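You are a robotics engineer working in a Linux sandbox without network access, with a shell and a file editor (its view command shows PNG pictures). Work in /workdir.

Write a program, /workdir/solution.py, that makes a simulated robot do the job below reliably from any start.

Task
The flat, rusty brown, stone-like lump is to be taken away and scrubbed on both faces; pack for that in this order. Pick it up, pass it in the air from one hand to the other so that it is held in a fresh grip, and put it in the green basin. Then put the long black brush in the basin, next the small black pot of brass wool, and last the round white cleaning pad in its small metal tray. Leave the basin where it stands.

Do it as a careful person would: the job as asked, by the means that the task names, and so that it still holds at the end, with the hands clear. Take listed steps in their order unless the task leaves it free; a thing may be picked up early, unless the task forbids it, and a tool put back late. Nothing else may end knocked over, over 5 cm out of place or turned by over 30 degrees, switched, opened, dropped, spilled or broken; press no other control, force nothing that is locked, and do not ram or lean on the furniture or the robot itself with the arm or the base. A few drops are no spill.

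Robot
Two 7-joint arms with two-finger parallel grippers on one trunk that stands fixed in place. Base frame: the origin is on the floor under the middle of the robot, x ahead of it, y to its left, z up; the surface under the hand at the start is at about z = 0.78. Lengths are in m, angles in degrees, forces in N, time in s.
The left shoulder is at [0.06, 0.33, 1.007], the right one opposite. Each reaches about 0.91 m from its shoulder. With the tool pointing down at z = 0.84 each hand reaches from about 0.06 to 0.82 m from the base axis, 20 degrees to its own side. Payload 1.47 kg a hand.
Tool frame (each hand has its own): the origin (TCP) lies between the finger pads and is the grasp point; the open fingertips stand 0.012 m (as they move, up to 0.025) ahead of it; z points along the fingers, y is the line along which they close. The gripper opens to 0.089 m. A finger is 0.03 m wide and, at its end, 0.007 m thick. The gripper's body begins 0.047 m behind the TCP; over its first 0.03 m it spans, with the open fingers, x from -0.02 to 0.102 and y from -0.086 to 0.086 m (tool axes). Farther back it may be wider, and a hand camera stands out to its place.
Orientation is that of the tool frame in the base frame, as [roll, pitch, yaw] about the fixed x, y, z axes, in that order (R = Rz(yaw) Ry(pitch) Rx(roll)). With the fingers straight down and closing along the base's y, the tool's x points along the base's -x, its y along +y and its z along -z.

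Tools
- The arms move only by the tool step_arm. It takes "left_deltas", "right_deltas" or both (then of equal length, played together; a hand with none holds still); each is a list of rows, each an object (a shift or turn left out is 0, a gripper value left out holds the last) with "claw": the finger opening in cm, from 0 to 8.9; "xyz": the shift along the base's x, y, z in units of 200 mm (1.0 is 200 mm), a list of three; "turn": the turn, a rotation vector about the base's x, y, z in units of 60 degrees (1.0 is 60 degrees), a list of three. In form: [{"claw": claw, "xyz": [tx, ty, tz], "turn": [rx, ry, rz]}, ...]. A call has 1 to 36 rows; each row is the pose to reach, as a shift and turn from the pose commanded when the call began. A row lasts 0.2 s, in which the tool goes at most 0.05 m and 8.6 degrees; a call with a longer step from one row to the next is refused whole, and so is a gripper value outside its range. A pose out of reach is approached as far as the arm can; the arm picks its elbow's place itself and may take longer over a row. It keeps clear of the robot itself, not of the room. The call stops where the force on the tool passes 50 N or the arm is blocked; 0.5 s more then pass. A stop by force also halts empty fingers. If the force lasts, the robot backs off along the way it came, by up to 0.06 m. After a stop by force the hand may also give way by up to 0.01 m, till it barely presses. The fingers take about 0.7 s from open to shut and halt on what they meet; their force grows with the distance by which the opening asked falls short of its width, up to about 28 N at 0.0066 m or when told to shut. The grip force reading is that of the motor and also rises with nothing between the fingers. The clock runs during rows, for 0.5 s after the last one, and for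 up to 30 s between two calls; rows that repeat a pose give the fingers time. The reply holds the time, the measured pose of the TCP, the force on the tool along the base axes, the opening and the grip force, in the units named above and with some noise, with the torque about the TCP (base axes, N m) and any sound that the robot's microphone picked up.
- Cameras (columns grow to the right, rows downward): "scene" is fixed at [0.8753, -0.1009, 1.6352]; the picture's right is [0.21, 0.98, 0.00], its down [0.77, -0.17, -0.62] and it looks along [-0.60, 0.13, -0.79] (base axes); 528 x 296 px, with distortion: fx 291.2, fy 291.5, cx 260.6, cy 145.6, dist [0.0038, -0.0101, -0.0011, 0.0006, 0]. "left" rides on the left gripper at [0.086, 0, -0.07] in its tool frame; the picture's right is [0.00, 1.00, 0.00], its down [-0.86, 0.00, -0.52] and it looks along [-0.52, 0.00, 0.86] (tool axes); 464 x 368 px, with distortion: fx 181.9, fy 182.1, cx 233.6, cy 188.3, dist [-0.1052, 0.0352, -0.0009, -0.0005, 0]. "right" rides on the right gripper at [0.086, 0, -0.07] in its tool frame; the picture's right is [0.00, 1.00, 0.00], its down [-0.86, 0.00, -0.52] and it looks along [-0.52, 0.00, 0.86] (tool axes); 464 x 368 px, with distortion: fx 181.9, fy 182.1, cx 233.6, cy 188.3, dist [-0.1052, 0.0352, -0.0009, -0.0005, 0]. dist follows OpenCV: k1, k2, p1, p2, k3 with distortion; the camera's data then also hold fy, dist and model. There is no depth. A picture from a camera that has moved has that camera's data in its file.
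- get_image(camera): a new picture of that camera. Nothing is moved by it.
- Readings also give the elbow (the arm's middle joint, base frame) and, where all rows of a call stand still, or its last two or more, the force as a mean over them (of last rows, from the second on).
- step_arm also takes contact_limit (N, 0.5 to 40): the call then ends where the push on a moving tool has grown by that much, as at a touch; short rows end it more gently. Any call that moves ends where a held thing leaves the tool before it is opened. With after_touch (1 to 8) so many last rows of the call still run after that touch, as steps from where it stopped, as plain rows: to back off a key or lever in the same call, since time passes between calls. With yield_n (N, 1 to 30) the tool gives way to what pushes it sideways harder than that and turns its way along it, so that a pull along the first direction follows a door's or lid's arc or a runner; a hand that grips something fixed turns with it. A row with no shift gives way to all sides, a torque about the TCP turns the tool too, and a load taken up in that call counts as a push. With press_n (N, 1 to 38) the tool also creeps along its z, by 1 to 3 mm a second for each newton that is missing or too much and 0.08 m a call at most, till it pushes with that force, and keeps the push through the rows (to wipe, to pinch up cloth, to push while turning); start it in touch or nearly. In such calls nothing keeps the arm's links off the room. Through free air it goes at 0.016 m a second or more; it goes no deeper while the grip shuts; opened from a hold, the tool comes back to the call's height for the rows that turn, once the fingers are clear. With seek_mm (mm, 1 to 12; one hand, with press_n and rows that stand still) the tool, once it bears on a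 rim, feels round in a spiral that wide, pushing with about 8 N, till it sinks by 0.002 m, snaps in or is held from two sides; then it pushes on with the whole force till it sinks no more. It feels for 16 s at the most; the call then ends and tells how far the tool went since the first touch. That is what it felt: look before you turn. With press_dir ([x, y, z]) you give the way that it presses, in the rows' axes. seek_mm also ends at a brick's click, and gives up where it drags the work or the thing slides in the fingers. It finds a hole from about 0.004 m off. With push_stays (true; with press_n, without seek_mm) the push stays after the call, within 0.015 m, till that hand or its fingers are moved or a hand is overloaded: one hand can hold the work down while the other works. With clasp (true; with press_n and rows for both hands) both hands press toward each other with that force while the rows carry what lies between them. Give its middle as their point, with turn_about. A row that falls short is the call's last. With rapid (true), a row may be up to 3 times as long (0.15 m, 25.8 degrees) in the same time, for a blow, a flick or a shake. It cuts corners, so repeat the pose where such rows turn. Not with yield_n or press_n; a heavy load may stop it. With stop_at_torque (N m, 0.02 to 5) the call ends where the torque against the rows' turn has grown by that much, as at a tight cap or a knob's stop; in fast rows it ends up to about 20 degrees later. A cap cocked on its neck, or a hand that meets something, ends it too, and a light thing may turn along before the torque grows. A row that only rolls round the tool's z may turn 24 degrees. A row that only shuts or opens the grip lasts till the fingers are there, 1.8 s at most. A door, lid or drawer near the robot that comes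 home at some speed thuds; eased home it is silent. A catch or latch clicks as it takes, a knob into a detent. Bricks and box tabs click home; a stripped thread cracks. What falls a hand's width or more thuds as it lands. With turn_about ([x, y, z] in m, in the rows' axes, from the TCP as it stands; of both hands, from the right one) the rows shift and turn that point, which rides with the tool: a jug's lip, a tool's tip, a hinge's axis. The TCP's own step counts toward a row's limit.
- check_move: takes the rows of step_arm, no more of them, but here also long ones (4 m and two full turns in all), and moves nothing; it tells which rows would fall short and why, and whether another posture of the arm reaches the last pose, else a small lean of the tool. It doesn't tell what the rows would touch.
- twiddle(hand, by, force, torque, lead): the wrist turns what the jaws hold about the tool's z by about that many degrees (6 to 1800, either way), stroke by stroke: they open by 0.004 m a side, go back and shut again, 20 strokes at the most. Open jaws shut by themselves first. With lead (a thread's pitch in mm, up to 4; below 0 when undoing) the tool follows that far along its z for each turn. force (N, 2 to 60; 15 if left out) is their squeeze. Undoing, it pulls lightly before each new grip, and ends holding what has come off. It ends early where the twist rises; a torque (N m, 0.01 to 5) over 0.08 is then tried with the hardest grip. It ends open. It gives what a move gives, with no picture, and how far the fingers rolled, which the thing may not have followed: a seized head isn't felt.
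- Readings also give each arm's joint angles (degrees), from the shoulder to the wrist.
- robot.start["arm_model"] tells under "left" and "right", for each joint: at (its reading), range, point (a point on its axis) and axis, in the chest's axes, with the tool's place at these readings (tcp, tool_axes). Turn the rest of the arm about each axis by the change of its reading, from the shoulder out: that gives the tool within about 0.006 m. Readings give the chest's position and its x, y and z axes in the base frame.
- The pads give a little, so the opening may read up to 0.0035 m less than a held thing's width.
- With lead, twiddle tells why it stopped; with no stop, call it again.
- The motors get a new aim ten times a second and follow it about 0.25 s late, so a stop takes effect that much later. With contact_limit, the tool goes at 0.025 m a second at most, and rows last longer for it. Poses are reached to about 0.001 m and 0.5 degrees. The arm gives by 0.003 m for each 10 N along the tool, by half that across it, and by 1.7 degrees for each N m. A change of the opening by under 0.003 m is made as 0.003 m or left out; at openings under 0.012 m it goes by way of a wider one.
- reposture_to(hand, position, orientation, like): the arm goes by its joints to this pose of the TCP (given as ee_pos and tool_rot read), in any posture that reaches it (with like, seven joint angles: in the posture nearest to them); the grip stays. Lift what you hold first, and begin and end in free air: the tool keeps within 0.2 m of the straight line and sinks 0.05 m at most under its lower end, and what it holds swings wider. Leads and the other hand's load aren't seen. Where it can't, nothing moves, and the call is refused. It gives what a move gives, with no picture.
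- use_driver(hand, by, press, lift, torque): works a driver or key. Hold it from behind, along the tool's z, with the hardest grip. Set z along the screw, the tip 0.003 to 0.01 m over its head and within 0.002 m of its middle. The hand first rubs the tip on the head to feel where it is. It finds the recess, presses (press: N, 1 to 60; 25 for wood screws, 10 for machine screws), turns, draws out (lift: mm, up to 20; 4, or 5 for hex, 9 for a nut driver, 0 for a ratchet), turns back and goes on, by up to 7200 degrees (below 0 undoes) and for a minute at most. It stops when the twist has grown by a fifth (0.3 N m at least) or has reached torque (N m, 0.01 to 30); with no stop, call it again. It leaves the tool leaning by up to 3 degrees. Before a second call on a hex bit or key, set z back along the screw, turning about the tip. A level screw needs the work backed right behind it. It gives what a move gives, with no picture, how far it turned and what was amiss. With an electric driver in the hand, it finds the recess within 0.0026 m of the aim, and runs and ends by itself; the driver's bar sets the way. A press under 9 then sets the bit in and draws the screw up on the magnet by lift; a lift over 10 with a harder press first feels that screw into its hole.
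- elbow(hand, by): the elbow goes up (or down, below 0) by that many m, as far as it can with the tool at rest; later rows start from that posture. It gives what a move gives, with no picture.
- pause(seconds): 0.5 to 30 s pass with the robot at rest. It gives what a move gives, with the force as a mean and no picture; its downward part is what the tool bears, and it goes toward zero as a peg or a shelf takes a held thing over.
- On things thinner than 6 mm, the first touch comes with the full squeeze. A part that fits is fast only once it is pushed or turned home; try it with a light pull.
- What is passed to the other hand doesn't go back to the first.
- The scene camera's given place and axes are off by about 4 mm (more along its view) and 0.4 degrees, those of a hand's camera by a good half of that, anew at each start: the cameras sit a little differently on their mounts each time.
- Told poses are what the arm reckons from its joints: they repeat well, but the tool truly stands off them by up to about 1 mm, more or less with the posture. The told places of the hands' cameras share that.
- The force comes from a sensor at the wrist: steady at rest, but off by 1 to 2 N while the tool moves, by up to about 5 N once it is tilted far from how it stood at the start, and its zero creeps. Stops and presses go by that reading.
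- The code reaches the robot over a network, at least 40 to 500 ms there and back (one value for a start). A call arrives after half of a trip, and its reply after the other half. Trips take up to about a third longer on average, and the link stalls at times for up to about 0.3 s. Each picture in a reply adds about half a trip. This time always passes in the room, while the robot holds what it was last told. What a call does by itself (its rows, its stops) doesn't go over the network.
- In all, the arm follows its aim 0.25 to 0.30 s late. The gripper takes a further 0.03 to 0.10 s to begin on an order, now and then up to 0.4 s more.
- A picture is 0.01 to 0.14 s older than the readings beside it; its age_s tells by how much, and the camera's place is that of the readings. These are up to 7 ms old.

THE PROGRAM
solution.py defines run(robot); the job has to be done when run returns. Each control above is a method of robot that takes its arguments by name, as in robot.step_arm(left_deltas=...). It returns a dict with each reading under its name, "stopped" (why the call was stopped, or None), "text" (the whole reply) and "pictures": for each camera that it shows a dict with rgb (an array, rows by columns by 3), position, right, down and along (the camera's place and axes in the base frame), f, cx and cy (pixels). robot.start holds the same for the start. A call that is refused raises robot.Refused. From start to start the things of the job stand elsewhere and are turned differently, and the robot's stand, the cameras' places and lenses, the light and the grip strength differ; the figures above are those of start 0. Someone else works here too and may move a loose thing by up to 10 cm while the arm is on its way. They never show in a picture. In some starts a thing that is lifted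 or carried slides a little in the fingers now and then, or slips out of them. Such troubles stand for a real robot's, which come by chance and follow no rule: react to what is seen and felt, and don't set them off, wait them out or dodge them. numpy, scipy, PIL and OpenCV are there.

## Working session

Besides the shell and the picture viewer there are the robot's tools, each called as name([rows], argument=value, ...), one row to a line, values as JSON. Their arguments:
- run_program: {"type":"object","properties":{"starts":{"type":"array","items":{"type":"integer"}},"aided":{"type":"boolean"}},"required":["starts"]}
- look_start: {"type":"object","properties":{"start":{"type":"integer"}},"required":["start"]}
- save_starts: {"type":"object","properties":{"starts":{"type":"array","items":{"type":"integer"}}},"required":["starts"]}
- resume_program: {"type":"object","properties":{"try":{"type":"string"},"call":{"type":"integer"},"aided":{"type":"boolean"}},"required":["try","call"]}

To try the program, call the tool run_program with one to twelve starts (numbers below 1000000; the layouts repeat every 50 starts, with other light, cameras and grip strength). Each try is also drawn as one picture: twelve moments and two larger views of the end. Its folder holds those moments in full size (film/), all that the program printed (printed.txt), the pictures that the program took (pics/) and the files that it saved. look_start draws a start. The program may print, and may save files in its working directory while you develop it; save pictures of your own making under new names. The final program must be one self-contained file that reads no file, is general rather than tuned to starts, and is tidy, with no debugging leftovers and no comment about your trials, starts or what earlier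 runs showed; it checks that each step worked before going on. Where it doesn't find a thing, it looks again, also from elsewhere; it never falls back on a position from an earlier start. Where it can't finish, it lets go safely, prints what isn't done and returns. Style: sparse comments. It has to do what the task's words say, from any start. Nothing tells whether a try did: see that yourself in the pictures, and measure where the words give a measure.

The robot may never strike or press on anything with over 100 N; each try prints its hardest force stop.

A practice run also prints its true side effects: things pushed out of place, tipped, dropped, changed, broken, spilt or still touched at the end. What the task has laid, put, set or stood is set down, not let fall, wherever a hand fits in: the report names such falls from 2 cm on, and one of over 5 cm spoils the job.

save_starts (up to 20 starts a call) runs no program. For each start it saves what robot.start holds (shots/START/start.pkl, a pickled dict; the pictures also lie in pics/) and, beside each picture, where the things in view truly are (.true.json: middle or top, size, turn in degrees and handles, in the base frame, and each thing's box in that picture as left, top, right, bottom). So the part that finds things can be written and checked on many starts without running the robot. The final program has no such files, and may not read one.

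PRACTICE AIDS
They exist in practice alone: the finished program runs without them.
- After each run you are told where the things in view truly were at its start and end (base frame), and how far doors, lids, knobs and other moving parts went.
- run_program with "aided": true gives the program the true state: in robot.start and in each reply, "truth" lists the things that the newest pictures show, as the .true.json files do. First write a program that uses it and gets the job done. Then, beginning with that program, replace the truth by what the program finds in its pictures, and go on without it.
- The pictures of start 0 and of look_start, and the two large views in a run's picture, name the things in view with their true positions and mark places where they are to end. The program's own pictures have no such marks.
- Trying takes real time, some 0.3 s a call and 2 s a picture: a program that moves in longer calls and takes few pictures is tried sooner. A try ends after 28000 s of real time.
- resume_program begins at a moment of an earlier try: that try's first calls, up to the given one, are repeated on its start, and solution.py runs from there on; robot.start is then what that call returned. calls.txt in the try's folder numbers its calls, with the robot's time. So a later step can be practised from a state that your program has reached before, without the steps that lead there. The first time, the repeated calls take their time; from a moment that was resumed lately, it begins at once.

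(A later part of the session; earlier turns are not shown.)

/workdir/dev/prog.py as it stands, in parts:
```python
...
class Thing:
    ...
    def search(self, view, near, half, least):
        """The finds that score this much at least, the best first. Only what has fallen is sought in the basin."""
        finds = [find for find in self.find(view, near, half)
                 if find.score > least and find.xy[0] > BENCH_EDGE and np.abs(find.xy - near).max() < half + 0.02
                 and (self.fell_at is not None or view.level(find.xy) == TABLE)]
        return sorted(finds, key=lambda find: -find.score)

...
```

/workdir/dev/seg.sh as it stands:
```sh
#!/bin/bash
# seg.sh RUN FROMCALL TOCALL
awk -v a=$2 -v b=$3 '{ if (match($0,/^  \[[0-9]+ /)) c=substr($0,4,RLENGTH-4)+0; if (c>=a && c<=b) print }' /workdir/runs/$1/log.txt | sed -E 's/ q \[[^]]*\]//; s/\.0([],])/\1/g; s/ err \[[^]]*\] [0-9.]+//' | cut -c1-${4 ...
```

View /workdir/runs/032_start367/film.png

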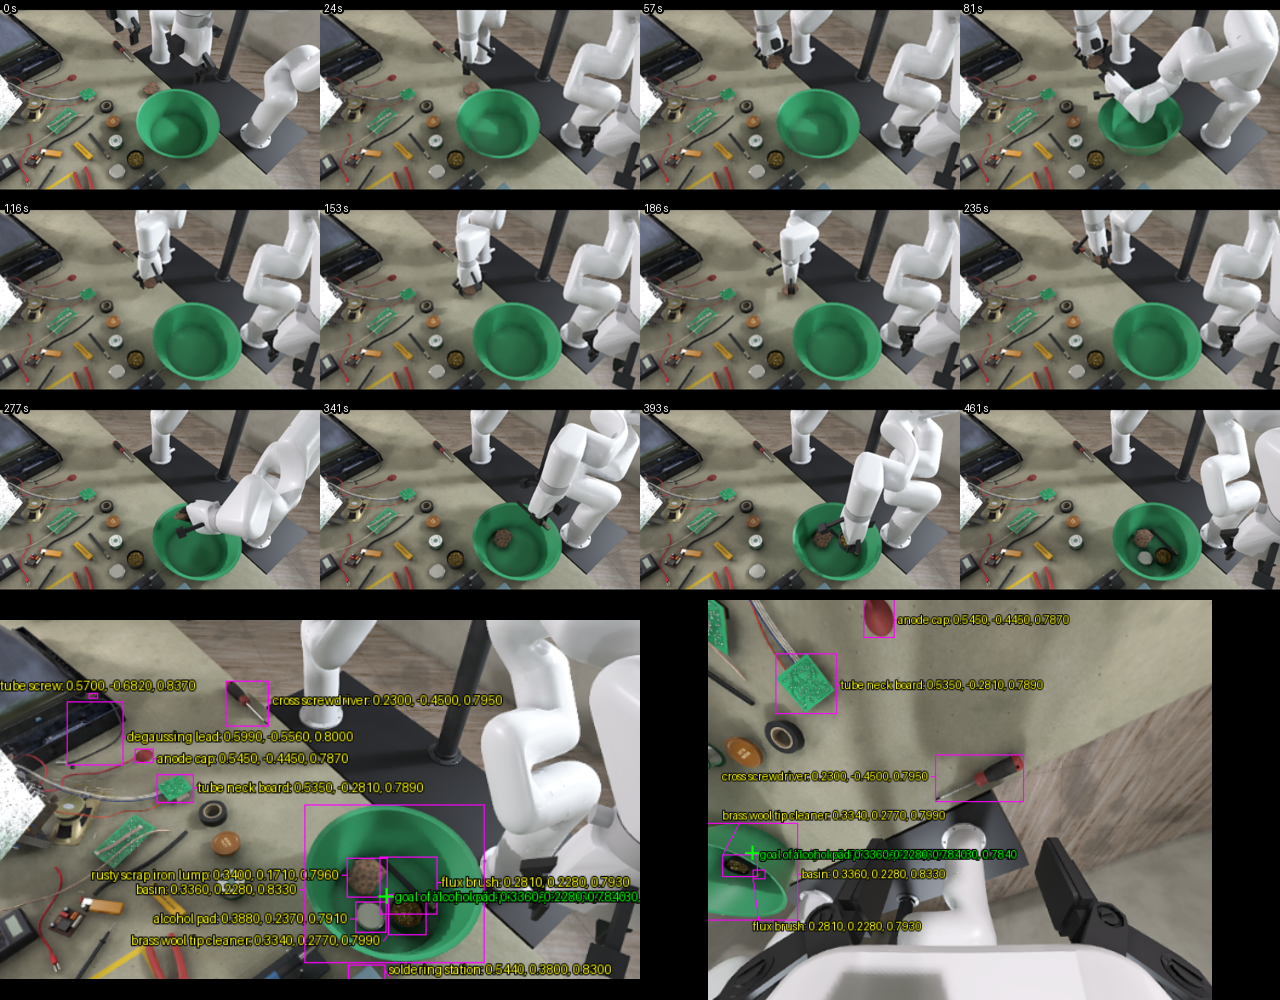

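```bash
cd /workdir/dev; cat p2_vision.py
```

```text
# ---------------------------------------------------------------- the things

@dataclass
class Find:
    """Where a thing lies. Roll is its turn about its own length; 180 is upside down."""
    score: float
    xy: np.ndarray
    angle: float = 0.0
    roll: float = 0.0

    @property
    def axes(self):
        return about(UP, self.angle) @ about([1, 0, 0], self.roll)


@dataclass
class Hold:
    """A way to grip from above. The nudge, made just before closing, turns a straight side flush with a finger."""
    xy: np.ndarray
    yaw: float
    cost: float = 0.0
    nudge: np.ndarray = None

    def distance(self, other):
        """How far a finger would have to move from one to the other, roughly."""
        return np.hypot(np.linalg.norm(self.xy - other.xy), wrap(self.yaw - other.yaw) / 1000)


def greenness(red):
    return ramp(red, -0.2, -0.5)


def rustiness(view):
    """How well each pixel fits the lump's colour; the basin throws green light on what lies in it."""
    _, red, blue = view.smooth_tones()
    rust = ramp(red, 0.05, 0.13) * ramp(red, 0.6, 0.45) * ramp(blue, -0.3, -0.2)
    return np.where(view.in_basin, ramp(red, -0.35, -0.15), rust).astype(np.float32)


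def not_basin(view):
    return np.where(view.in_basin, 1 - greenness(view.smooth_tones()[1]), 0.5).astype(np.float32)


def find_basin(view, near, half):
    """The middle of the green rim; the score is the share of the rim that is seen."""
    radius, band = RIM_RADIUS, 0.012
    grid = Grid(near, half + radius + band, 0.002)
    _, red, _, seen = view.colours(at_height(grid.xy, RIM_TOP - 0.004))
    green = (greenness(red) - 0.5) * seen
    score = grid.mean(green, radius, radius - band) - grid.mean(green, radius + band, radius)
    score[np.abs(grid.xy - near).max(axis=-1) > half] = 0
    index = np.unravel_index(score.argmax(), score.shape)
    return Find(float(score[index]), grid.xy[index])


def clutter(view, grid):
    """The cells where something other than bare bench or basin shows, and the cells that are in sight."""
    bright, red, blue = view.smooth_tones()
    off_colour = np.hypot(red, 0.7 * blue)
    plain = (off_colour < 0.04) & (view.clear > 0) & ~view.in_basin
    level = np.median(bright[plain]) if plain.any() else np.median(bright)
    thin = cv2.morphologyEx(bright, cv2.MORPH_BLACKHAT, np.ones((11, 11), np.uint8)) > 0.3
    bare = (off_colour < 0.07) & (blue - red < 0.06) & (bright > level - 0.6) & ~thin
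    bare |= view.in_basin & (greenness(red) > 0.5)
    points = at_height(grid.xy, TABLE + 0.01)
    taken = view.sample(1 - bare.astype(np.float32), points) > 0.5
    return ndimage.binary_opening(taken, np.ones((2, 2))), view.sample(view.clear, points) > 0.99


def wires(view, grid, body):
    """The cells where something thin and bright shows on the bench, and where it goes on over this body."""
    glint = cv2.morphologyEx(view.smooth_tones()[0], cv2.MORPH_TOPHAT, np.ones((5, 5), np.uint8)) > 0.06
    labels, _ = ndimage.label(glint & ~view.in_basin & (view.clear > 0), np.ones((3, 3)))
    lengths = np.bincount(labels.ravel(), ~view.cover(body).ravel())
    return view.sample(np.float32((labels > 0) & (lengths[labels] >= 8)), at_height(grid.xy, TABLE + 0.022)) > 0.4


class Ground:
    """The room that is left between the things on the bench or in the basin."""

    def __init__(self, grid, taken):
        self.grid = grid
        self.room = np.ones(taken.shape)
        if taken.any():
            self.room = (ndimage.distance_transform_edt(~taken) - ndimage.distance_transform_edt(taken)) * grid.cell

    def clearance(self, points):
        low = points[..., 2] < TABLE + 0.036
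        return np.where(low, self.grid.read(self.room, points[..., :2]), 1).min(axis=-1)


class Thing:
    """Sizes are in m; spot is the place meant for it in the basin, tips the height of the fingertips in a grip."""

    touch, sure, headroom = 4.0, 0.6, 0.0
    spot_angle = None
    plain_from_afar, fell_at = True, None

    def bears(self, lean):
        """Whether a hand that leans so far can carry it."""
        return True

    def may_have_tumbled(self, xy):
        return self.fell_at is not None and np.linalg.norm(xy - self.fell_at) < 0.22

    def fits(self, width):
        """Whether jaws that stand this far apart have it between them."""
        return self.widths[0] < width < self.widths[1]

    def search(self, view, near, half, least):
        """The finds that score this much at least, the best first. Only what has fallen is sought in the basin."""
        finds = [find for find in self.find(view, near, half)
                 if find.score > least and find.xy[0] > BENCH_EDGE and np.abs(find.xy - near).max() < half + 0.02
                 and (self.fell_at is not None or view.level(find.xy) == TABLE)]
        return sorted(finds, key=lambda find: -find.score)

    def footprint(self, find, grown=0.0):
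        return find.xy + circle(self.radius + grown)

    def body(self, find, level, grown=0.0):
        return prism(self.footprint(find, grown), level, level + self.height)

    def holds(self, find):
        return [Hold(find.xy, yaw) for yaw in range(-180, 180, 10)]

    def tip_height(self, find):
        return self.tips

    def review(self, load, view, pose):
        """Corrects the load by a picture of it in the hand, where that matters."""


class Lump(Thing):
    name = "rusty lump"
    height, width, opening, touch = 0.024, 0.081, OPEN, 12.0
    widths = 0.076, 0.0865
    area, headroom = 0.0047, 0.03
    spot = 0.05 * heading(PASSING)
    OUTLINE = np.array([(-40.4, -19.4), (-44.5, 7), (-20.2, 34.6), (25.1, 29.7),
                        (44.5, -3.7), (33, -25.5), (20.6, -38.7)]) / 1000
    WIDEST = 0.0065
    CORNERS = np.vstack([at_height(OUTLINE * 0.87, 0.012), at_height(OUTLINE, WIDEST),
                         at_height(OUTLINE * 0.65, -0.012)])
    # Where jaws hold it in balance: the bearing of a straight side, the shift along that side, and a cost.
    SIDES = (139.3, 0.003, 0.0), (28.5, -0.007, 1.2)

    def bears(self, lean):
        return -16 <= lean <= 9

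    def frame(self, find, level):
        return at_height(find.xy, level + self.height / 2), find.axes

    def corners(self, centre, axes):
        return self.CORNERS @ axes.T + centre

    def footprint(self, find, grown=0.0):
        outline = self.OUTLINE * (1 + grown / 0.037) * [1, -1 if find.roll else 1]
        edges = np.linspace(outline, np.roll(outline, -1, axis=0), 4, endpoint=False).reshape(-1, 2)
        return find.xy + edges @ spin(find.angle).T

    def holds(self, find):
        centre, axes = self.frame(find, TABLE)
        options = []
        for side, shift, cost in self.SIDES:
            span = self.OUTLINE @ heading(side)
            middle = heading(side) * (span.max() + span.min()) / 2 + heading(side - 90) * shift
            normal = (axes @ np.r_[heading(side), 0])[:2]
            options += [Hold((centre + axes @ np.r_[middle, 0])[:2], bearing(normal) + turn, cost, -0.004 * normal)
                        for turn in (-90, 90)]
        return options

    def tip_height(self, find):
        return 0.0005 if find.roll else 0.004

    def find(self, view, near, half):
        grid = Grid(near, half + 0.06, 0.003)
        rust = view.sample(rustiness(view) * view.clear, at_height(grid.xy, TABLE + 0.018))
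        score = grid.mean(rust, 0.036) - grid.mean(rust, 0.065, 0.052)
        peaks = grid.peaks(score, 0.06, 0.3, most=3)
        return [self.fit_lying(view, grid.xy[index]) for _, index in peaks]

    def fit_lying(self, view, xy):
        match = Silhouettes([view.toward(xy)], rustiness)

        def corners(x, roll):
            return self.corners(*self.frame(Find(0, xy + x[:2] / 1000, x[2], roll), view.level(xy)))

        def refine(x, roll):
            fit = optimize.minimize(lambda y: -match.within(corners(y, roll)), x, method="Nelder-Mead",
                                    options={"initial_simplex": x + np.vstack([np.zeros(3), np.diag([2, 2, 5])]),
                                             "xatol": 0.1, "fatol": 1})
            return fit.fun, fit.x, roll

        trials = [(np.array([0.0, 0.0, angle]), roll) for angle in range(0, 360, 30) for roll in (0, 180)]
        _, x, roll = min((refine(*trial) for trial in trials), key=lambda fit: fit[0])
        return Find(match.agreement(corners(x, roll)), xy + x[:2] / 1000, x[2], roll)

    def fit_held(self, views, centre, axes, tool):
        """Corrects its place in a hand with these axes, where it can slide and swing between the pads."""
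        match = Silhouettes(views, rustiness)
        spread = np.array([10, 1.5, 6, 2, 25, 2.0])
        area = match.area_of(self.corners(centre, axes))

        def frame(x):
            return centre + tool @ x[:3] / 1000, Rotation.from_rotvec(tool @ x[3:], degrees=True).as_matrix() @ axes

        def misfit(x):
            return 0.002 * np.sum((x / spread) ** 2) - match.within(self.corners(*frame(x))) / area

        fits = [optimize.minimize(misfit, [0, 0, 0, 0, swing, 0], method="Powell", options={"xtol": 0.01})
                for swing in (0, -30, 30)]
        best = frame(min(fits, key=lambda fit: fit.fun).x)
        return *best, match.agreement(self.corners(*best))


class Silhouettes:
    """Compares the outline of a convex body with the pixels of some views that have its colour."""

    def __init__(self, views, likeness):
        self.views = views
        self.masks = [likeness(view) for view in views]
        self.sums = [np.cumsum((2 * mask - 1) * view.clear, axis=1) for mask, view in zip(self.masks, views)]

    def within(self, points):
        """Fitting pixels less other ones inside the outline, summed along its edge by Green's theorem."""
        total = 0.0
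        for view, sums in zip(self.views, self.sums):
            hull = cv2.convexHull(view.project(points).astype(np.float32))[:, 0]
            sides = np.roll(hull, -1, axis=0) - hull
            edge = hull[:, None] + sides[:, None] * np.linspace(0.025, 0.975, 20, dtype=np.float32)[:, None]
            values = cv2.remap(sums, edge[..., 0] - 0.5, edge[..., 1], cv2.INTER_LINEAR, None, cv2.BORDER_REPLICATE)
            total += float(values.mean(axis=1) @ sides[:, 1])
        return total

    def area_of(self, points):
        return max(1.0, sum(float(view.clear[view.cover(points)].sum()) for view in self.views))

    def agreement(self, points):
        around = points + 0.3 * (points - points.mean(axis=0))
        shared = union = 0.0
        for view, mask in zip(self.views, self.masks):
            inside, near = view.cover(points), view.cover(around)
            shared += (mask * view.clear)[inside].sum()
            union += view.clear[inside].sum() + (mask * view.clear)[near & ~inside].sum()
        return float(shared / max(union, 1.0))


class Brush(Thing):
    name = "black brush"
    height, width, opening, tips = 0.018, 0.012, 0.02, 0.0008
    sure, plain_from_afar = 0.52, False
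    area, headroom = 0.0015, 0.06
    spot, spot_angle = np.array([-0.055, 0.0]), 89.0
    LENGTH, HEAD, TO_TUFTS = 0.15, 0.036, 0.117
    # For each roll: the handle's width and height, and how far aside of it the bristles stand.
    LYING = {0: (0.012, 0.006, 0.0), 90: (0.006, 0.012, -0.009), -90: (0.006, 0.012, 0.009), 180: (0.012, 0.012, None)}
    # Places along it with their costs. The flat handle gives little hold, so the pads best take in some bristles.
    GRIPS = ((0.036, 0.0), (0.032, 0.4), (0.05, 0.5), (0.063, 0.8), (-0.03, 1.0), (-0.042, 1.1), (0.018, 1.2),
             (-0.018, 1.3), (-0.054, 1.5), (0.0, 1.8))

    def footprint(self, find, grown=0.0):
        along = np.linspace(-self.LENGTH / 2 - grown, self.LENGTH / 2 + grown, 16)
        return find.xy + box(along, [-0.006 - grown, 0.006 + grown], [0])[:, :2] @ spin(find.angle).T

    def holds(self, find):
        """The longer end points toward the hand's camera where the wrist allows."""
        return [Hold(find.xy + offset * heading(find.angle), find.angle + 180 * (offset > 0) + turn, cost + turn / 200)
                for offset, cost in self.GRIPS if offset < 0.02 or abs(find.roll) != 90 for turn in (0, 180)]

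    def fits(self, width):
        return 0.0045 < width < 0.0072 or 0.0095 < width < 0.016

    def review(self, load, view, pose):
        """Notes how far its tail has swung down between the pads, from its outline against the basin."""
        width, top, _ = self.LYING[load.find.roll]
        if (load.find.xy - load.pose[:2]) @ heading(load.pose[5]) < 0.01:
            return
        handle = box([-self.LENGTH / 2, self.LENGTH / 2], [-width / 2, width / 2], [0, top])
        handle = in_tool(handle @ about(UP, load.pose[5]).T + at_height(load.find.xy, load.level), load.pose)
        pivot = np.array([0, 0, tip_reach(width)])
        match = Silhouettes([view], not_basin)
        area = match.area_of(placed(handle, pose))

        def fit(swing):
            return match.within(placed((handle - pivot) @ about([0, 1, 0], swing) + pivot, pose)) / area - swing / 2000

        swing = max(range(0, 91, 5), key=fit)
        load.swing = swing if swing > 30 else 0

    def find(self, view, near, half):
        """Searches for the straight black handle, then for the end that bears the bristles."""
        grid = Grid(near, half + 0.08, 0.002)
        bright, _, _, seen = view.colours(at_height(grid.xy, TABLE + 0.006))
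        around = cv2.morphologyEx(bright, cv2.MORPH_CLOSE, (grid.radii(0.014) < 0.0145).astype(np.uint8))
        dark = (ramp(around - bright, 0.1, 0.4) * seen).astype(np.float32)
        angles, cells, scores = np.arange(0, 180, 5), Grid([0, 0], 0.08, grid.cell).xy, []
        bare = (self.LENGTH - self.HEAD) / 2
        for angle in angles:
            along, across = np.abs(np.moveaxis(cells @ spin(angle), -1, 0))
            bar = (along < bare) & (across < 0.005)
            border = (along < bare) & (abs(across - 0.012) < 0.003)
            ends = (abs(along - bare - 0.012) < 0.007) & (across < 0.008)
            kernel = bar / bar.sum() - 0.5 * border / border.sum() - 0.5 * ends / ends.sum()
            scores.append(cv2.filter2D(dark, -1, kernel.astype(np.float32)))
        best = np.argmax(scores, axis=0)
        peaks = grid.peaks(np.max(scores, axis=0), 0.04, 0.25, most=16)
        return [self.fit(view, grid.xy[index], angles[best[index]]) for _, index in peaks]

    def strip(self, view, origin, angle, along, across, height):
        """Colours at these distances along (rows) and across (columns) a line."""
        points = origin + box(along, across, [0])[:, :2].reshape(len(along), -1, 2) @ spin(angle).T
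        return view.visible_colours(at_height(points, view.level(origin) + height))

    def fit(self, view, middle, angle):
        def misfit(x, width, top):
            bright = self.strip(view, middle + x[0] * across, angle + x[1], np.linspace(-0.045, 0.045, 24),
                                np.outer([-1, 1], width / 2 + np.array([0.002, -0.002])).ravel(), top)[0]
            return -np.tanh(2 * (bright[:, ::2] - bright[:, 1::2]).filled(0.1)).mean()

        across, finds = heading(angle + 90) / 1000, []
        for roll in self.LYING if self.may_have_tumbled(middle) else [0]:
            shift, turn = optimize.minimize(misfit, [0, 0], self.LYING[roll][:2], "Nelder-Mead",
                                            options={"initial_simplex": [[0, 0], [2, 0], [0, 2]], "xatol": 0.1}).x
            finds += [self.rate(view, middle + shift * across, angle + turn + end, roll) for end in (0, 180)]
        return max(finds, key=lambda find: find.score)

    def end(self, view, middle, angle, roll):
        """Where the dark handle begins on a line, and how sharply."""
        width, top, _ = self.LYING[roll]
        along = np.arange(-0.11 if roll else -0.09, -0.025, 0.001)
        core = self.strip(view, middle, angle, along, [-width / 4, 0, width / 4], top)[0].mean(axis=1)
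        drop = ((core[:-8] + core[2:-6] - core[6:-2] - core[8:]) / 2).filled(0)
        return middle + along[drop.argmax() + 4] * heading(angle), ramp(drop.max(), 0.05, 0.25)

    def tail(self, view, middle, angle, roll):
        """Where the tail end is, and how surely. Where it doesn't show, it is reckoned from the head."""
        tail, sharp = self.end(view, middle, angle, roll)
        if not roll:
            along = np.arange(0, 0.09, 0.001)
            core = self.strip(view, middle, angle, along, [-0.003, 0, 0.003], 0.006)[0].mean(axis=1)
            tufts = np.ma.filled(core > core[:20].mean() + 0.3, False)
            shade = np.ma.masked_where(np.cumsum(tufts) > 0, core - 5 * along).argmin()
            reckoned = middle + (along[shade] - self.TO_TUFTS) * heading(angle)
            in_sight = self.strip(view, reckoned, angle, [-0.012], [0], 0.006)[0].count()
            return (tail, sharp) if in_sight or sharp > 0.9 else (reckoned, 0.7 * tufts.any())
        head, sharp_head = self.end(view, middle, angle + 180, roll)
        whole = min(sharp, sharp_head) * ramp(abs(np.linalg.norm(head - tail) - self.LENGTH), 0.02, 0.01)
        if roll == 180 or whole > 0.7:
            return tail, whole
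        return head - self.LENGTH * heading(angle), 0.7 * sharp_head

    def rate(self, view, middle, angle, roll):
        """How well the picture fits a brush that lies along this line, with its head toward this angle."""
        width, top, aside = self.LYING[roll]
        across = np.linspace(-0.013, 0.013, 27)
        tail, sharp = self.tail(view, middle, angle, roll)
        find = Find(0.0, tail + self.LENGTH / 2 * heading(angle), angle, roll)
        bright, red, blue = self.strip(view, tail, angle, np.linspace(0.006, 0.102, 17), across, top)
        head, cream, _ = self.strip(view, tail, angle, np.linspace(0.121, 0.147, 14), across + (aside or 0), 0.013)
        if min(bright[:, 6:21].count(), head[:, 6:21].count()) < 70:
            return find
        black = bright[:, 10:17].min(axis=1)
        flank = np.ma.array([bright[:, :4].max(axis=1), bright[:, -4:].max(axis=1)]).mean(axis=0)
        dark = ramp((flank[:, None] - bright) / np.maximum(flank - black, 0.2)[:, None], 0.35, 0.65)
        excess, centre = dark.sum(axis=1) / 1000 - width, (dark * across).sum(axis=1) / np.maximum(dark.sum(axis=1), 1)
        bend = np.ma.median(np.abs(centre - np.ma.median(centre)))
        marks = [sharp, ramp(excess, -0.004, -0.0012).mean() ** 2, ramp(excess, 0.009, 0.005).mean(),
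                 ramp(np.ma.median(flank - black), 0.15, 0.4), ramp((blue - red)[:, 11:16].mean(), 0.02, 0.1)]
        tufts = np.abs(head[:, 7:20] - (head[:, 3:16] + head[:, 11:24]) / 2).mean(axis=1)
        warmth, pallor = cream[:, 9:18].mean(axis=1), head[:, 9:18].mean(axis=1) - np.ma.median(black)
        warmer = warmth - np.ma.median(cream[:, [0, 1, 2, -3, -2, -1]], axis=1)
        bristly = (ramp(warmer, 0.0, 0.012).filled(1) * ramp(warmth, 0.09, 0.06) * ramp(pallor, 0.1, 0.3)).mean()
        bristly = ramp(bristly, 0.2, 0.8) * ramp(np.ma.median(tufts), 0.015, 0.045)
        marks.append(0.7 if aside is None else 0.45 + 0.55 * bristly)
        score = np.prod([np.ma.filled(mark, 0.5) for mark in marks])
        # On the bench it has to be told from cables, in the basin only from shadows.
        if view.level(middle) == TABLE:
            score *= ramp(bend, 0.0016, 0.0007)
        else:
            score = score ** 0.4 * (ramp(red, -0.6, -0.35) * ramp(blue - red, 0.03, 0.1))[:, 12:15].mean()
        find.score = float(np.ma.filled(score, 0))
        return find


class Disc(Thing):
    """A round thing, found by the colour of its face."""

    @property
    def area(self):
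        return np.pi * self.radius ** 2

    def find(self, view, near, half):
        grid = Grid(near, half + 0.045, max(0.001, half / 200))
        bright, red, blue, seen = view.colours(at_height(grid.xy, view.level(near) + self.face))
        score = self.likeness(grid, bright, red, blue, seen)
        places = [grid.xy[index] for _, index in grid.peaks(score, 0.04, 0.2, most=6)]
        finds = [Find(float(self.rate(view, xy)), xy) for xy in places]
        if self.fell_at is not None:
            finds += [find for find in self.overturned(grid, red, blue, seen) if self.may_have_tumbled(find.xy)]
        return finds

    def overturned(self, grid, red, blue, seen):
        """Upside down, it is a colourless disc."""
        grey = ramp(blue - red, 0.04, 0.09) * ramp(blue - red, 0.4, 0.3) * seen
        edge = grid.mean(grey, self.radius - 0.001, self.radius - 0.005)
        edge -= grid.mean(grey, self.radius + 0.007, self.radius + 0.003)
        score = edge * grid.mean(grey, self.radius - 0.005) ** 2
        return [Find(0.9 * share, grid.xy[index], roll=180) for share, index in grid.peaks(score, 0.04, 0.3)]

    def rings(self, view, xy, radii, height):
        points = xy + np.multiply.outer(radii, circle(1, 32))
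        return view.visible_colours(at_height(points, view.level(xy) + height))


class Pot(Disc):
    name = "pot of brass wool"
    radius, height, width, opening, tips = 0.034, 0.03, 0.0675, 0.086, 0.013
    widths = 0.062, 0.072
    spot = np.array([0.0, 0.047])
    face = 0.024

    def brass(self, red, blue):
        return ramp(blue, -0.12, -0.28) * ramp(red, 0.28, 0.21) * ramp(red, -0.1, 0.0)

    def likeness(self, grid, bright, red, blue, seen):
        brass = self.brass(red, blue) * seen
        return grid.mean(brass, 0.027) - grid.mean(brass, 0.038, 0.027)

    def rate(self, view, xy):
        wool, red, blue = self.rings(view, xy, np.linspace(0.004, 0.022, 10), self.face)
        rim = self.rings(view, xy, np.linspace(0.029, 0.034, 6), self.height)[0].min(axis=0)
        if min(wool.count() / wool.size, rim.count() / rim.size) < 0.5:
            return 0.0
        outside = self.rings(view, xy, [0.033], self.height)
        darker = ramp(wool.mean() - rim, 0.0, 0.2) * (1 - self.brass(*outside[1:])[0])
        return self.brass(red, blue).mean() * darker.mean() ** 2


class Pad(Disc):
    name = "cleaning pad"
    radius, height, width, opening, tips = 0.028, 0.013, 0.0555, 0.07, 0.001
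    widths = 0.05, 0.06
    spot = np.array([0.066, 0.014])
    face = 0.013

    def whiteness(self, red, blue):
        """White is a little bluer than the bench, also in the basin's green light."""
        return ramp(blue - red, 0.03, 0.06) * ramp(blue - red, 0.22, 0.16) * ramp(red, -0.25, -0.15)

    def likeness(self, grid, bright, red, blue, seen):
        around = cv2.morphologyEx(bright, cv2.MORPH_OPEN, np.ones((round(0.06 / grid.cell),) * 2, np.uint8))
        white = self.whiteness(red, blue) * ramp(bright - around, 0.1, 0.25) * seen
        plain = grid.mean(bright ** 2, 0.022) - grid.mean(bright, 0.022) ** 2
        return grid.mean(white, 0.026) - grid.mean(white, 0.034, 0.026) - np.sqrt(np.abs(plain))

    def rate(self, view, xy):
        face, red, blue = self.rings(view, xy, np.linspace(0.002, 0.019, 10), self.face)
        edge = self.rings(view, xy, np.arange(0.02, 0.039, 0.001), self.face)[0]
        step = (edge[:-6] - edge[6:]).max(axis=0)
        if min(face.count() / face.size, step.count() / step.size) < 0.5:
            return 0.0
        edged = ramp(step, 0.04, 0.12).mean()
        return self.whiteness(red, blue).mean() * ramp(face.std(), 0.17, 0.06) * edged ** 2
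```

```bash
cd /workdir/runs; for d in 02[0-9]_* 03*_*; do grep -A3 "held: shift" $d/log.txt | grep -E "^  \[[0-9]+ [0-9.]+s\] l .* T " | sed -E "s/ q \[[^]]*\]//" | awk -v d=$d '{print d, $0}' | cut -c1-120; done > /tmp/take.txt; wc -l /tmp/take.txt; python - <<'E'
import re,numpy as np
rows=[]
for l in open('/tmp/take.txt'):
    m=re.search(r'l \[([^]]*)\] \[([^]]*)\]',l)
    p=eval(m.group(1)); a=eval(m.group(2))
    rows.append((a[1],p[2],p[1],l.split()[0]))
rows.sort()
print(len(rows)); print(rows[:25]); print(rows[-8:]); print(np.percentile([r[0] for r in rows],[5,25,50,75,95]))
E
grep -h "held: shift" 02[0-9]_*/log.txt 03*_*/log.txt | sed -E 's/.*turn \[([^]]*)\] agree ([0-9.]+).*/\1 \2/' | tr -d ',' | awk '{print $2, $4}' | sort -n | awk '{printf "%s(%s) ", $1, $2}' | fold -w 220
```

```text
97 /tmp/take.txt
97
[(-92.0, 0.937, -0.169, '032_start367'), (-90.0, 0.939, -0.165, '032_start367'), (-82.0, 0.946, -0.18, '030_start342'), (-80.0, 0.943, -0.123, '031_start360'), (-80.0, 0.945, -0.126, '032_start370'), (-80.0, 0.946, -0.226, '025_start130'), (-80.0, 0.946, -0.176, '024_start115'), (-80.0, 0.947, -0.223, '027_start109'), (-80.0, 0.947, -0.176, '031_start353'), (-79.0, 0.944, -0.177, '024_start117'), (-79.0, 0.945, -0.229, '026_start131'), (-79.0, 0.946, -0.177, '032_start374'), (-78.0, 0.944, -0.176, '029_start245'), (-78.0, 0.944, -0.175, '028_start137'), (-78.0, 0.944, -0.126, '028_start140'), (-78.0, 0.945, -0.217, '032_start379'), (-78.0, 0.945, -0.178, '029_start241'), (-78.0, 0.945, -0.177, '030_start313'), (-78.0, 0.945, -0.177, '032_start368'), (-78.0, 0.945, -0.127, '024_start120'), (-78.0, 0.945, -0.121, '027_start122'), (-78.0, 0.946, -0.177, '028_start141'), (-78.0, 0.946, -0.176, '031_start365'), (-78.0, 0.946, -0.126, '031_start362'), (-78.0,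 0.948, -0.125, '028_start135')]
[(-75.0, 0.947, -0.118, '028_start107'), (-75.0, 0.948, -0.121, '026_start128'), (-75.0, 0.949, -0.216, '027_start175'), (-74.0, 0.945, -0.17, '027_start117'), (-74.0, 0.95, -0.215, '025_start125'), (-73.0, 0.949, -0.213, '032_start375'), (-70.0, 0.944, -0.124, '024_start116'), (-68.0, 0.944, -0.108, '026_start132')]
[-80.  -78.  -77.  -76.  -74.8]
-7.0(0.93) -5.5(0.97) -1.6(0.95) -1.3(0.95) -0.8(0.96) -0.5(0.94) -0.4(0.94) -0.3(0.95) -0.2(0.95) -0.2(0.96) -0.1(0.95) -0.1(0.95) -0.0(0.94) -0.0(0.94) 0.1(0.95) 0.2(0.95) 0.4(0.94) 0.4(0.94) 0.4(0.95) 0.5(0.94) 0.6(0.
94) 0.6(0.95) 0.6(0.95) 0.6(0.95) 0.7(0.95) 0.8(0.93) 0.8(0.95) 0.8(0.95) 0.9(0.94) 0.9(0.96) 1.0(0.94) 1.0(0.95) 1.0(0.95) 1.0(0.95) 1.0(0.96) 1.1(0.95) 1.1(0.95) 1.1(0.95) 1.2(0.95) 1.3(0.94) 1.3(0.95) 1.3(0.96) 1.4(0.
94) 1.4(0.95) 1.4(0.96) 1.4(0.96) 1.5(0.96) 1.6(0.94) 1.6(0.95) 1.6(0.95) 1.6(0.95) 1.7(0.94) 1.7(0.94) 1.8(0.94) 1.8(0.95) 1.8(0.95) 1.8(0.95) 1.8(0.95) 1.8(0.95) 1.8(0.96) 1.9(0.94) 1.9(0.96) 2.0(0.95) 2.0(0.95) 2.0(0.
95) 2.0(0.95) 2.0(0.96) 2.1(0.94) 2.1(0.94) 2.1(0.96) 2.3(0.95) 2.3(0.95) 2.4(0.95) 2.4(0.96) 2.6(0.95) 2.6(0.95) 2.7(0.95) 2.8(0.95) 2.8(0.95) 2.9(0.95) 2.9(0.95) 2.9(0.95) 3.0(0.96) 3.0(0.96) 3.3(0.94) 3.3(0.95) 3.4(0.
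93) 3.6(0.95) 3.6(0.96) 3.8(0.96) 4.1(0.96) 4.2(0.95) 4.3(0.94) 4.5(0.95) 4.9(0.94) 5.3(0.95) 6.6(0.95) 14.5(0.91) 17.8(0.93) 
```

```bash
cd /workdir/dev; ./seg.sh 032_start367 64 112 200 | grep -v "^  pic"; grep -n "Brush\|brush" ../runs/032_start376/log.txt | head -20
```

```text
  [66 169s] r [0.247, -0.157, 1.023] [16, 15, 43]  w 0.0888 F [-0.2, 0.2, -0.4]  
  find rusty lump pic 14 score 0.94 [0.287, -0.121] ang 25 roll 0 ERR [0.9, 2.4] yaw -0.7 tilt 0
  grip ('right', [0.279, -0.119, 0.799], [0, -0, -36], False)
  [68 175s] r [0.279, -0.119, 0.935] [0, -0, -36]  w 0.0888 F [-0.3, 0.6, 0.4]  
  find rusty lump pic 15 score 0.96 [0.288, -0.123] ang 26 roll 0 ERR [1.5, 0.2] yaw -0.3 tilt 0
  grip ('right', [0.28, -0.122, 0.799], [0, -0, -36], False)
CLOSE_ON rusty lump
  [70 178s] r [0.28, -0.122, 0.935] [0, -0, -36]  w 0.0888 F [-0.3, 0.6, 0.6]  
  [71 184s] r [0.28, -0.122, 0.839] [0, -0, -36] T w 0.0888 F [-0.3, 0.7, 0.4] IN [6, -3, 47] tilt 0 yaw 62 
  find rusty lump pic 16 score 0.97 [0.287, -0.123] ang 25 roll 0 ERR [1, 0.2] yaw -0.5 tilt 0
  [73 186s] r [0.279, -0.122, 0.829] [0, -0, -36]  w 0.0888 F [-0.4, 0.7, 0.6] IN [6, -3, 37] tilt 0 yaw 62 
  [74 190s] r [0.279, -0.122, 0.799] [0, -0, -36] T w 0.0888 F [-0.3, 0.6, 0.4] IN [6, -3, 7] tilt 0 yaw 62 
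  [75 191s] r [0.277, -0.125, 0.799] [-1, -0, -36]  w 0.0888 F [0, 0.9, 0.3] IN [6, -7, 7] tilt 0 yaw 62 
  squeeze right 0.0824 25.9 [-2.4, 0.3, 6.5]
the rusty lump slipped from the right hand; fetching it again
PICK rusty lump
  [80 203s] r [0.238, -0.161, 1.023] [16, 15, 43]  w 0.0888 F [0.1, 0.3, 0]  
  find rusty lump pic 17 score 0.95 [0.272, -0.147] ang 18 roll 0 ERR [1.9, 2.6] yaw -0.1 tilt 0
  grip ('right', [0.275, -0.145, 0.799], [0, 0, 67], False)
  [82 208s] r [0.275, -0.145, 0.935] [0, 0, 67]  w 0.0888 F [-0.2, 0.4, 0.3]  
  find rusty lump pic 18 score 0.97 [0.27, -0.147] ang 18 roll 0 ERR [0.4, 3.3] yaw 0.4 tilt 0
  grip ('right', [0.273, -0.145, 0.799], [0, 0, 68], False)
CLOSE_ON rusty lump
  [84 210s] r [0.273, -0.145, 0.935] [0, 0, 68]  w 0.0888 F [-0.2, 0.7, 0.2]  
  [85 216s] r [0.273, -0.145, 0.839] [0, 0, 68] T w 0.0888 F [-0.3, 0.7, 0.2] IN [-6, -1, 46] tilt 0 yaw -50 
  find rusty lump pic 19 score 0.96 [0.27, -0.147] ang 379 roll 0 ERR [0.4, 3.1] yaw 0.9 tilt 0
  [87 218s] r [0.273, -0.145, 0.829] [0, 0, 68]  w 0.0888 F [0, 0.7, 0.2] IN [-6, -1, 37] tilt 0 yaw -50 
  [88 222s] r [0.273, -0.145, 0.799] [0, 0, 68] T w 0.0888 F [0, 0.6, 0.3] IN [-6, -1, 7] tilt 0 yaw -50 
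  [89 224s] r [0.277, -0.146, 0.799] [-0, -0, 68]  w 0.0888 F [-2.3, 0.7, -0.1] IN [-6, -4, 7] tilt 0 yaw -50 
  squeeze right 0.0808 25.6 [0.4, 1.9, 0.2]
  [92 230s] r [0.277, -0.146, 0.965] [-0, -0, 68]  w 0.0808 F [-0.2, 0.6, -8.7] IN [-6, -0, 8] tilt 0 yaw -48 
PASS_OVER rusty lump
  SLID call 93 t 230-235 right rusty lump [-6, -0, 8] -> [-5, 0, 11] tilt 0 -> 11 z 0.947 w 0.0808 
  [94 240s] r [0.32, -0.19, 0.95] [-0, 15, -90]  w 0.0808 F [0, 0.4, -9] IN [-5, 0, 11] tilt 4 yaw -48 
  [96 245s] l [0.323, -0.014, 1.029] [0, 0, -0]  w 0.0464 F [0.3, -0.4, 0]  
  [97 250s] l [0.323, -0.014, 0.989] [-0, -75, -0]  w 0.0464 F [0, 0.2, 0.7]  
  [98 252s] l [0.323, -0.096, 0.967] [-0, -75, -0]  w 0.0464 F [0, 0.3, 0.2] IN [-2, -4, 90] tilt 4 yaw -138 
  held: shift [-2, 1.1, 4.6] turn [-0.9, 14.5, -0.3] agree 0.91 ('ERR', [-0.3, -1.2, 0.8], 4, 1)
  [101 255s] l [0.321, -0.095, 0.94] [0, -90, 1]  w 0.0464 F [-0.1, 0.1, 0.7] IN [-1, 1, 87] tilt 4 yaw -139 
  [102 259s] l [0.321, -0.165, 0.939] [0, -90, 1] T w 0.0464 F [0.3, 0.3, 0.3] IN [-2, 0, 17] tilt 4 yaw -139 
  squeeze left 0.0237 25.8 [0.8, -0.2, 0.8]
  [106 264s] r [0.32, -0.205, 1.008] [0, 15, -90]  w 0.0888 F [0.1, 0.5, 0.1] IN [-5, 1, 73] tilt 1 yaw -48 
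  [107 269s] r [0.32, -0.47, 1.1] [0, 0, -28]  w 0.0888 F [-0.2, 0.8, 0.3]  
PUT_IN_BASIN rusty lump
  [108 271s] l [0.322, -0.165, 0.965] [-0, -89, 1]  w 0.0237 F [0, 0.2, -8.3] IN [-1, 0, 18] tilt 1 yaw -138 
  [109 274s] l [0.344, 0.078, 0.965] [0, -48, 0]  w 0.0237 F [0.3, -0.1, -8.8] IN [-1, -0, 18] tilt 42 yaw -146 
  follow True
  [111 277s] l [0.34, 0.176, 0.965] [0, -48, 0]  w 0.0237 F [0.1, -0.2, -8.3] IN [-1, 0, 17] tilt 42 yaw -146 
  follow False
56:PACK black brush
57:PICK black brush
60:  find black brush pic 9 score 1.00 [0.622, -0.014] ang 95 roll 0 ERR [1.6, 1.0] yaw 0.5 tilt 0
64:  find black brush pic 10 score 0.99 [0.62, -0.015] ang 94 roll 0 ERR [0.2, -0.0] yaw -0.2 tilt 0
66:CLOSE_ON black brush
68:  MOVED call 52 flux brush [0.62, -0.015, 0.789] -> [0.622, 0.03, 0.789] d 0.045 yaw 94.0 -> 93.0 tilt 0
71:  find black brush pic 11 score 0.31 [0.623, -0.003] ang 276 roll 0 ERR [1.3, -33.0] yaw -177.0 tilt 0
76:PUT_IN_BASIN black brush
```

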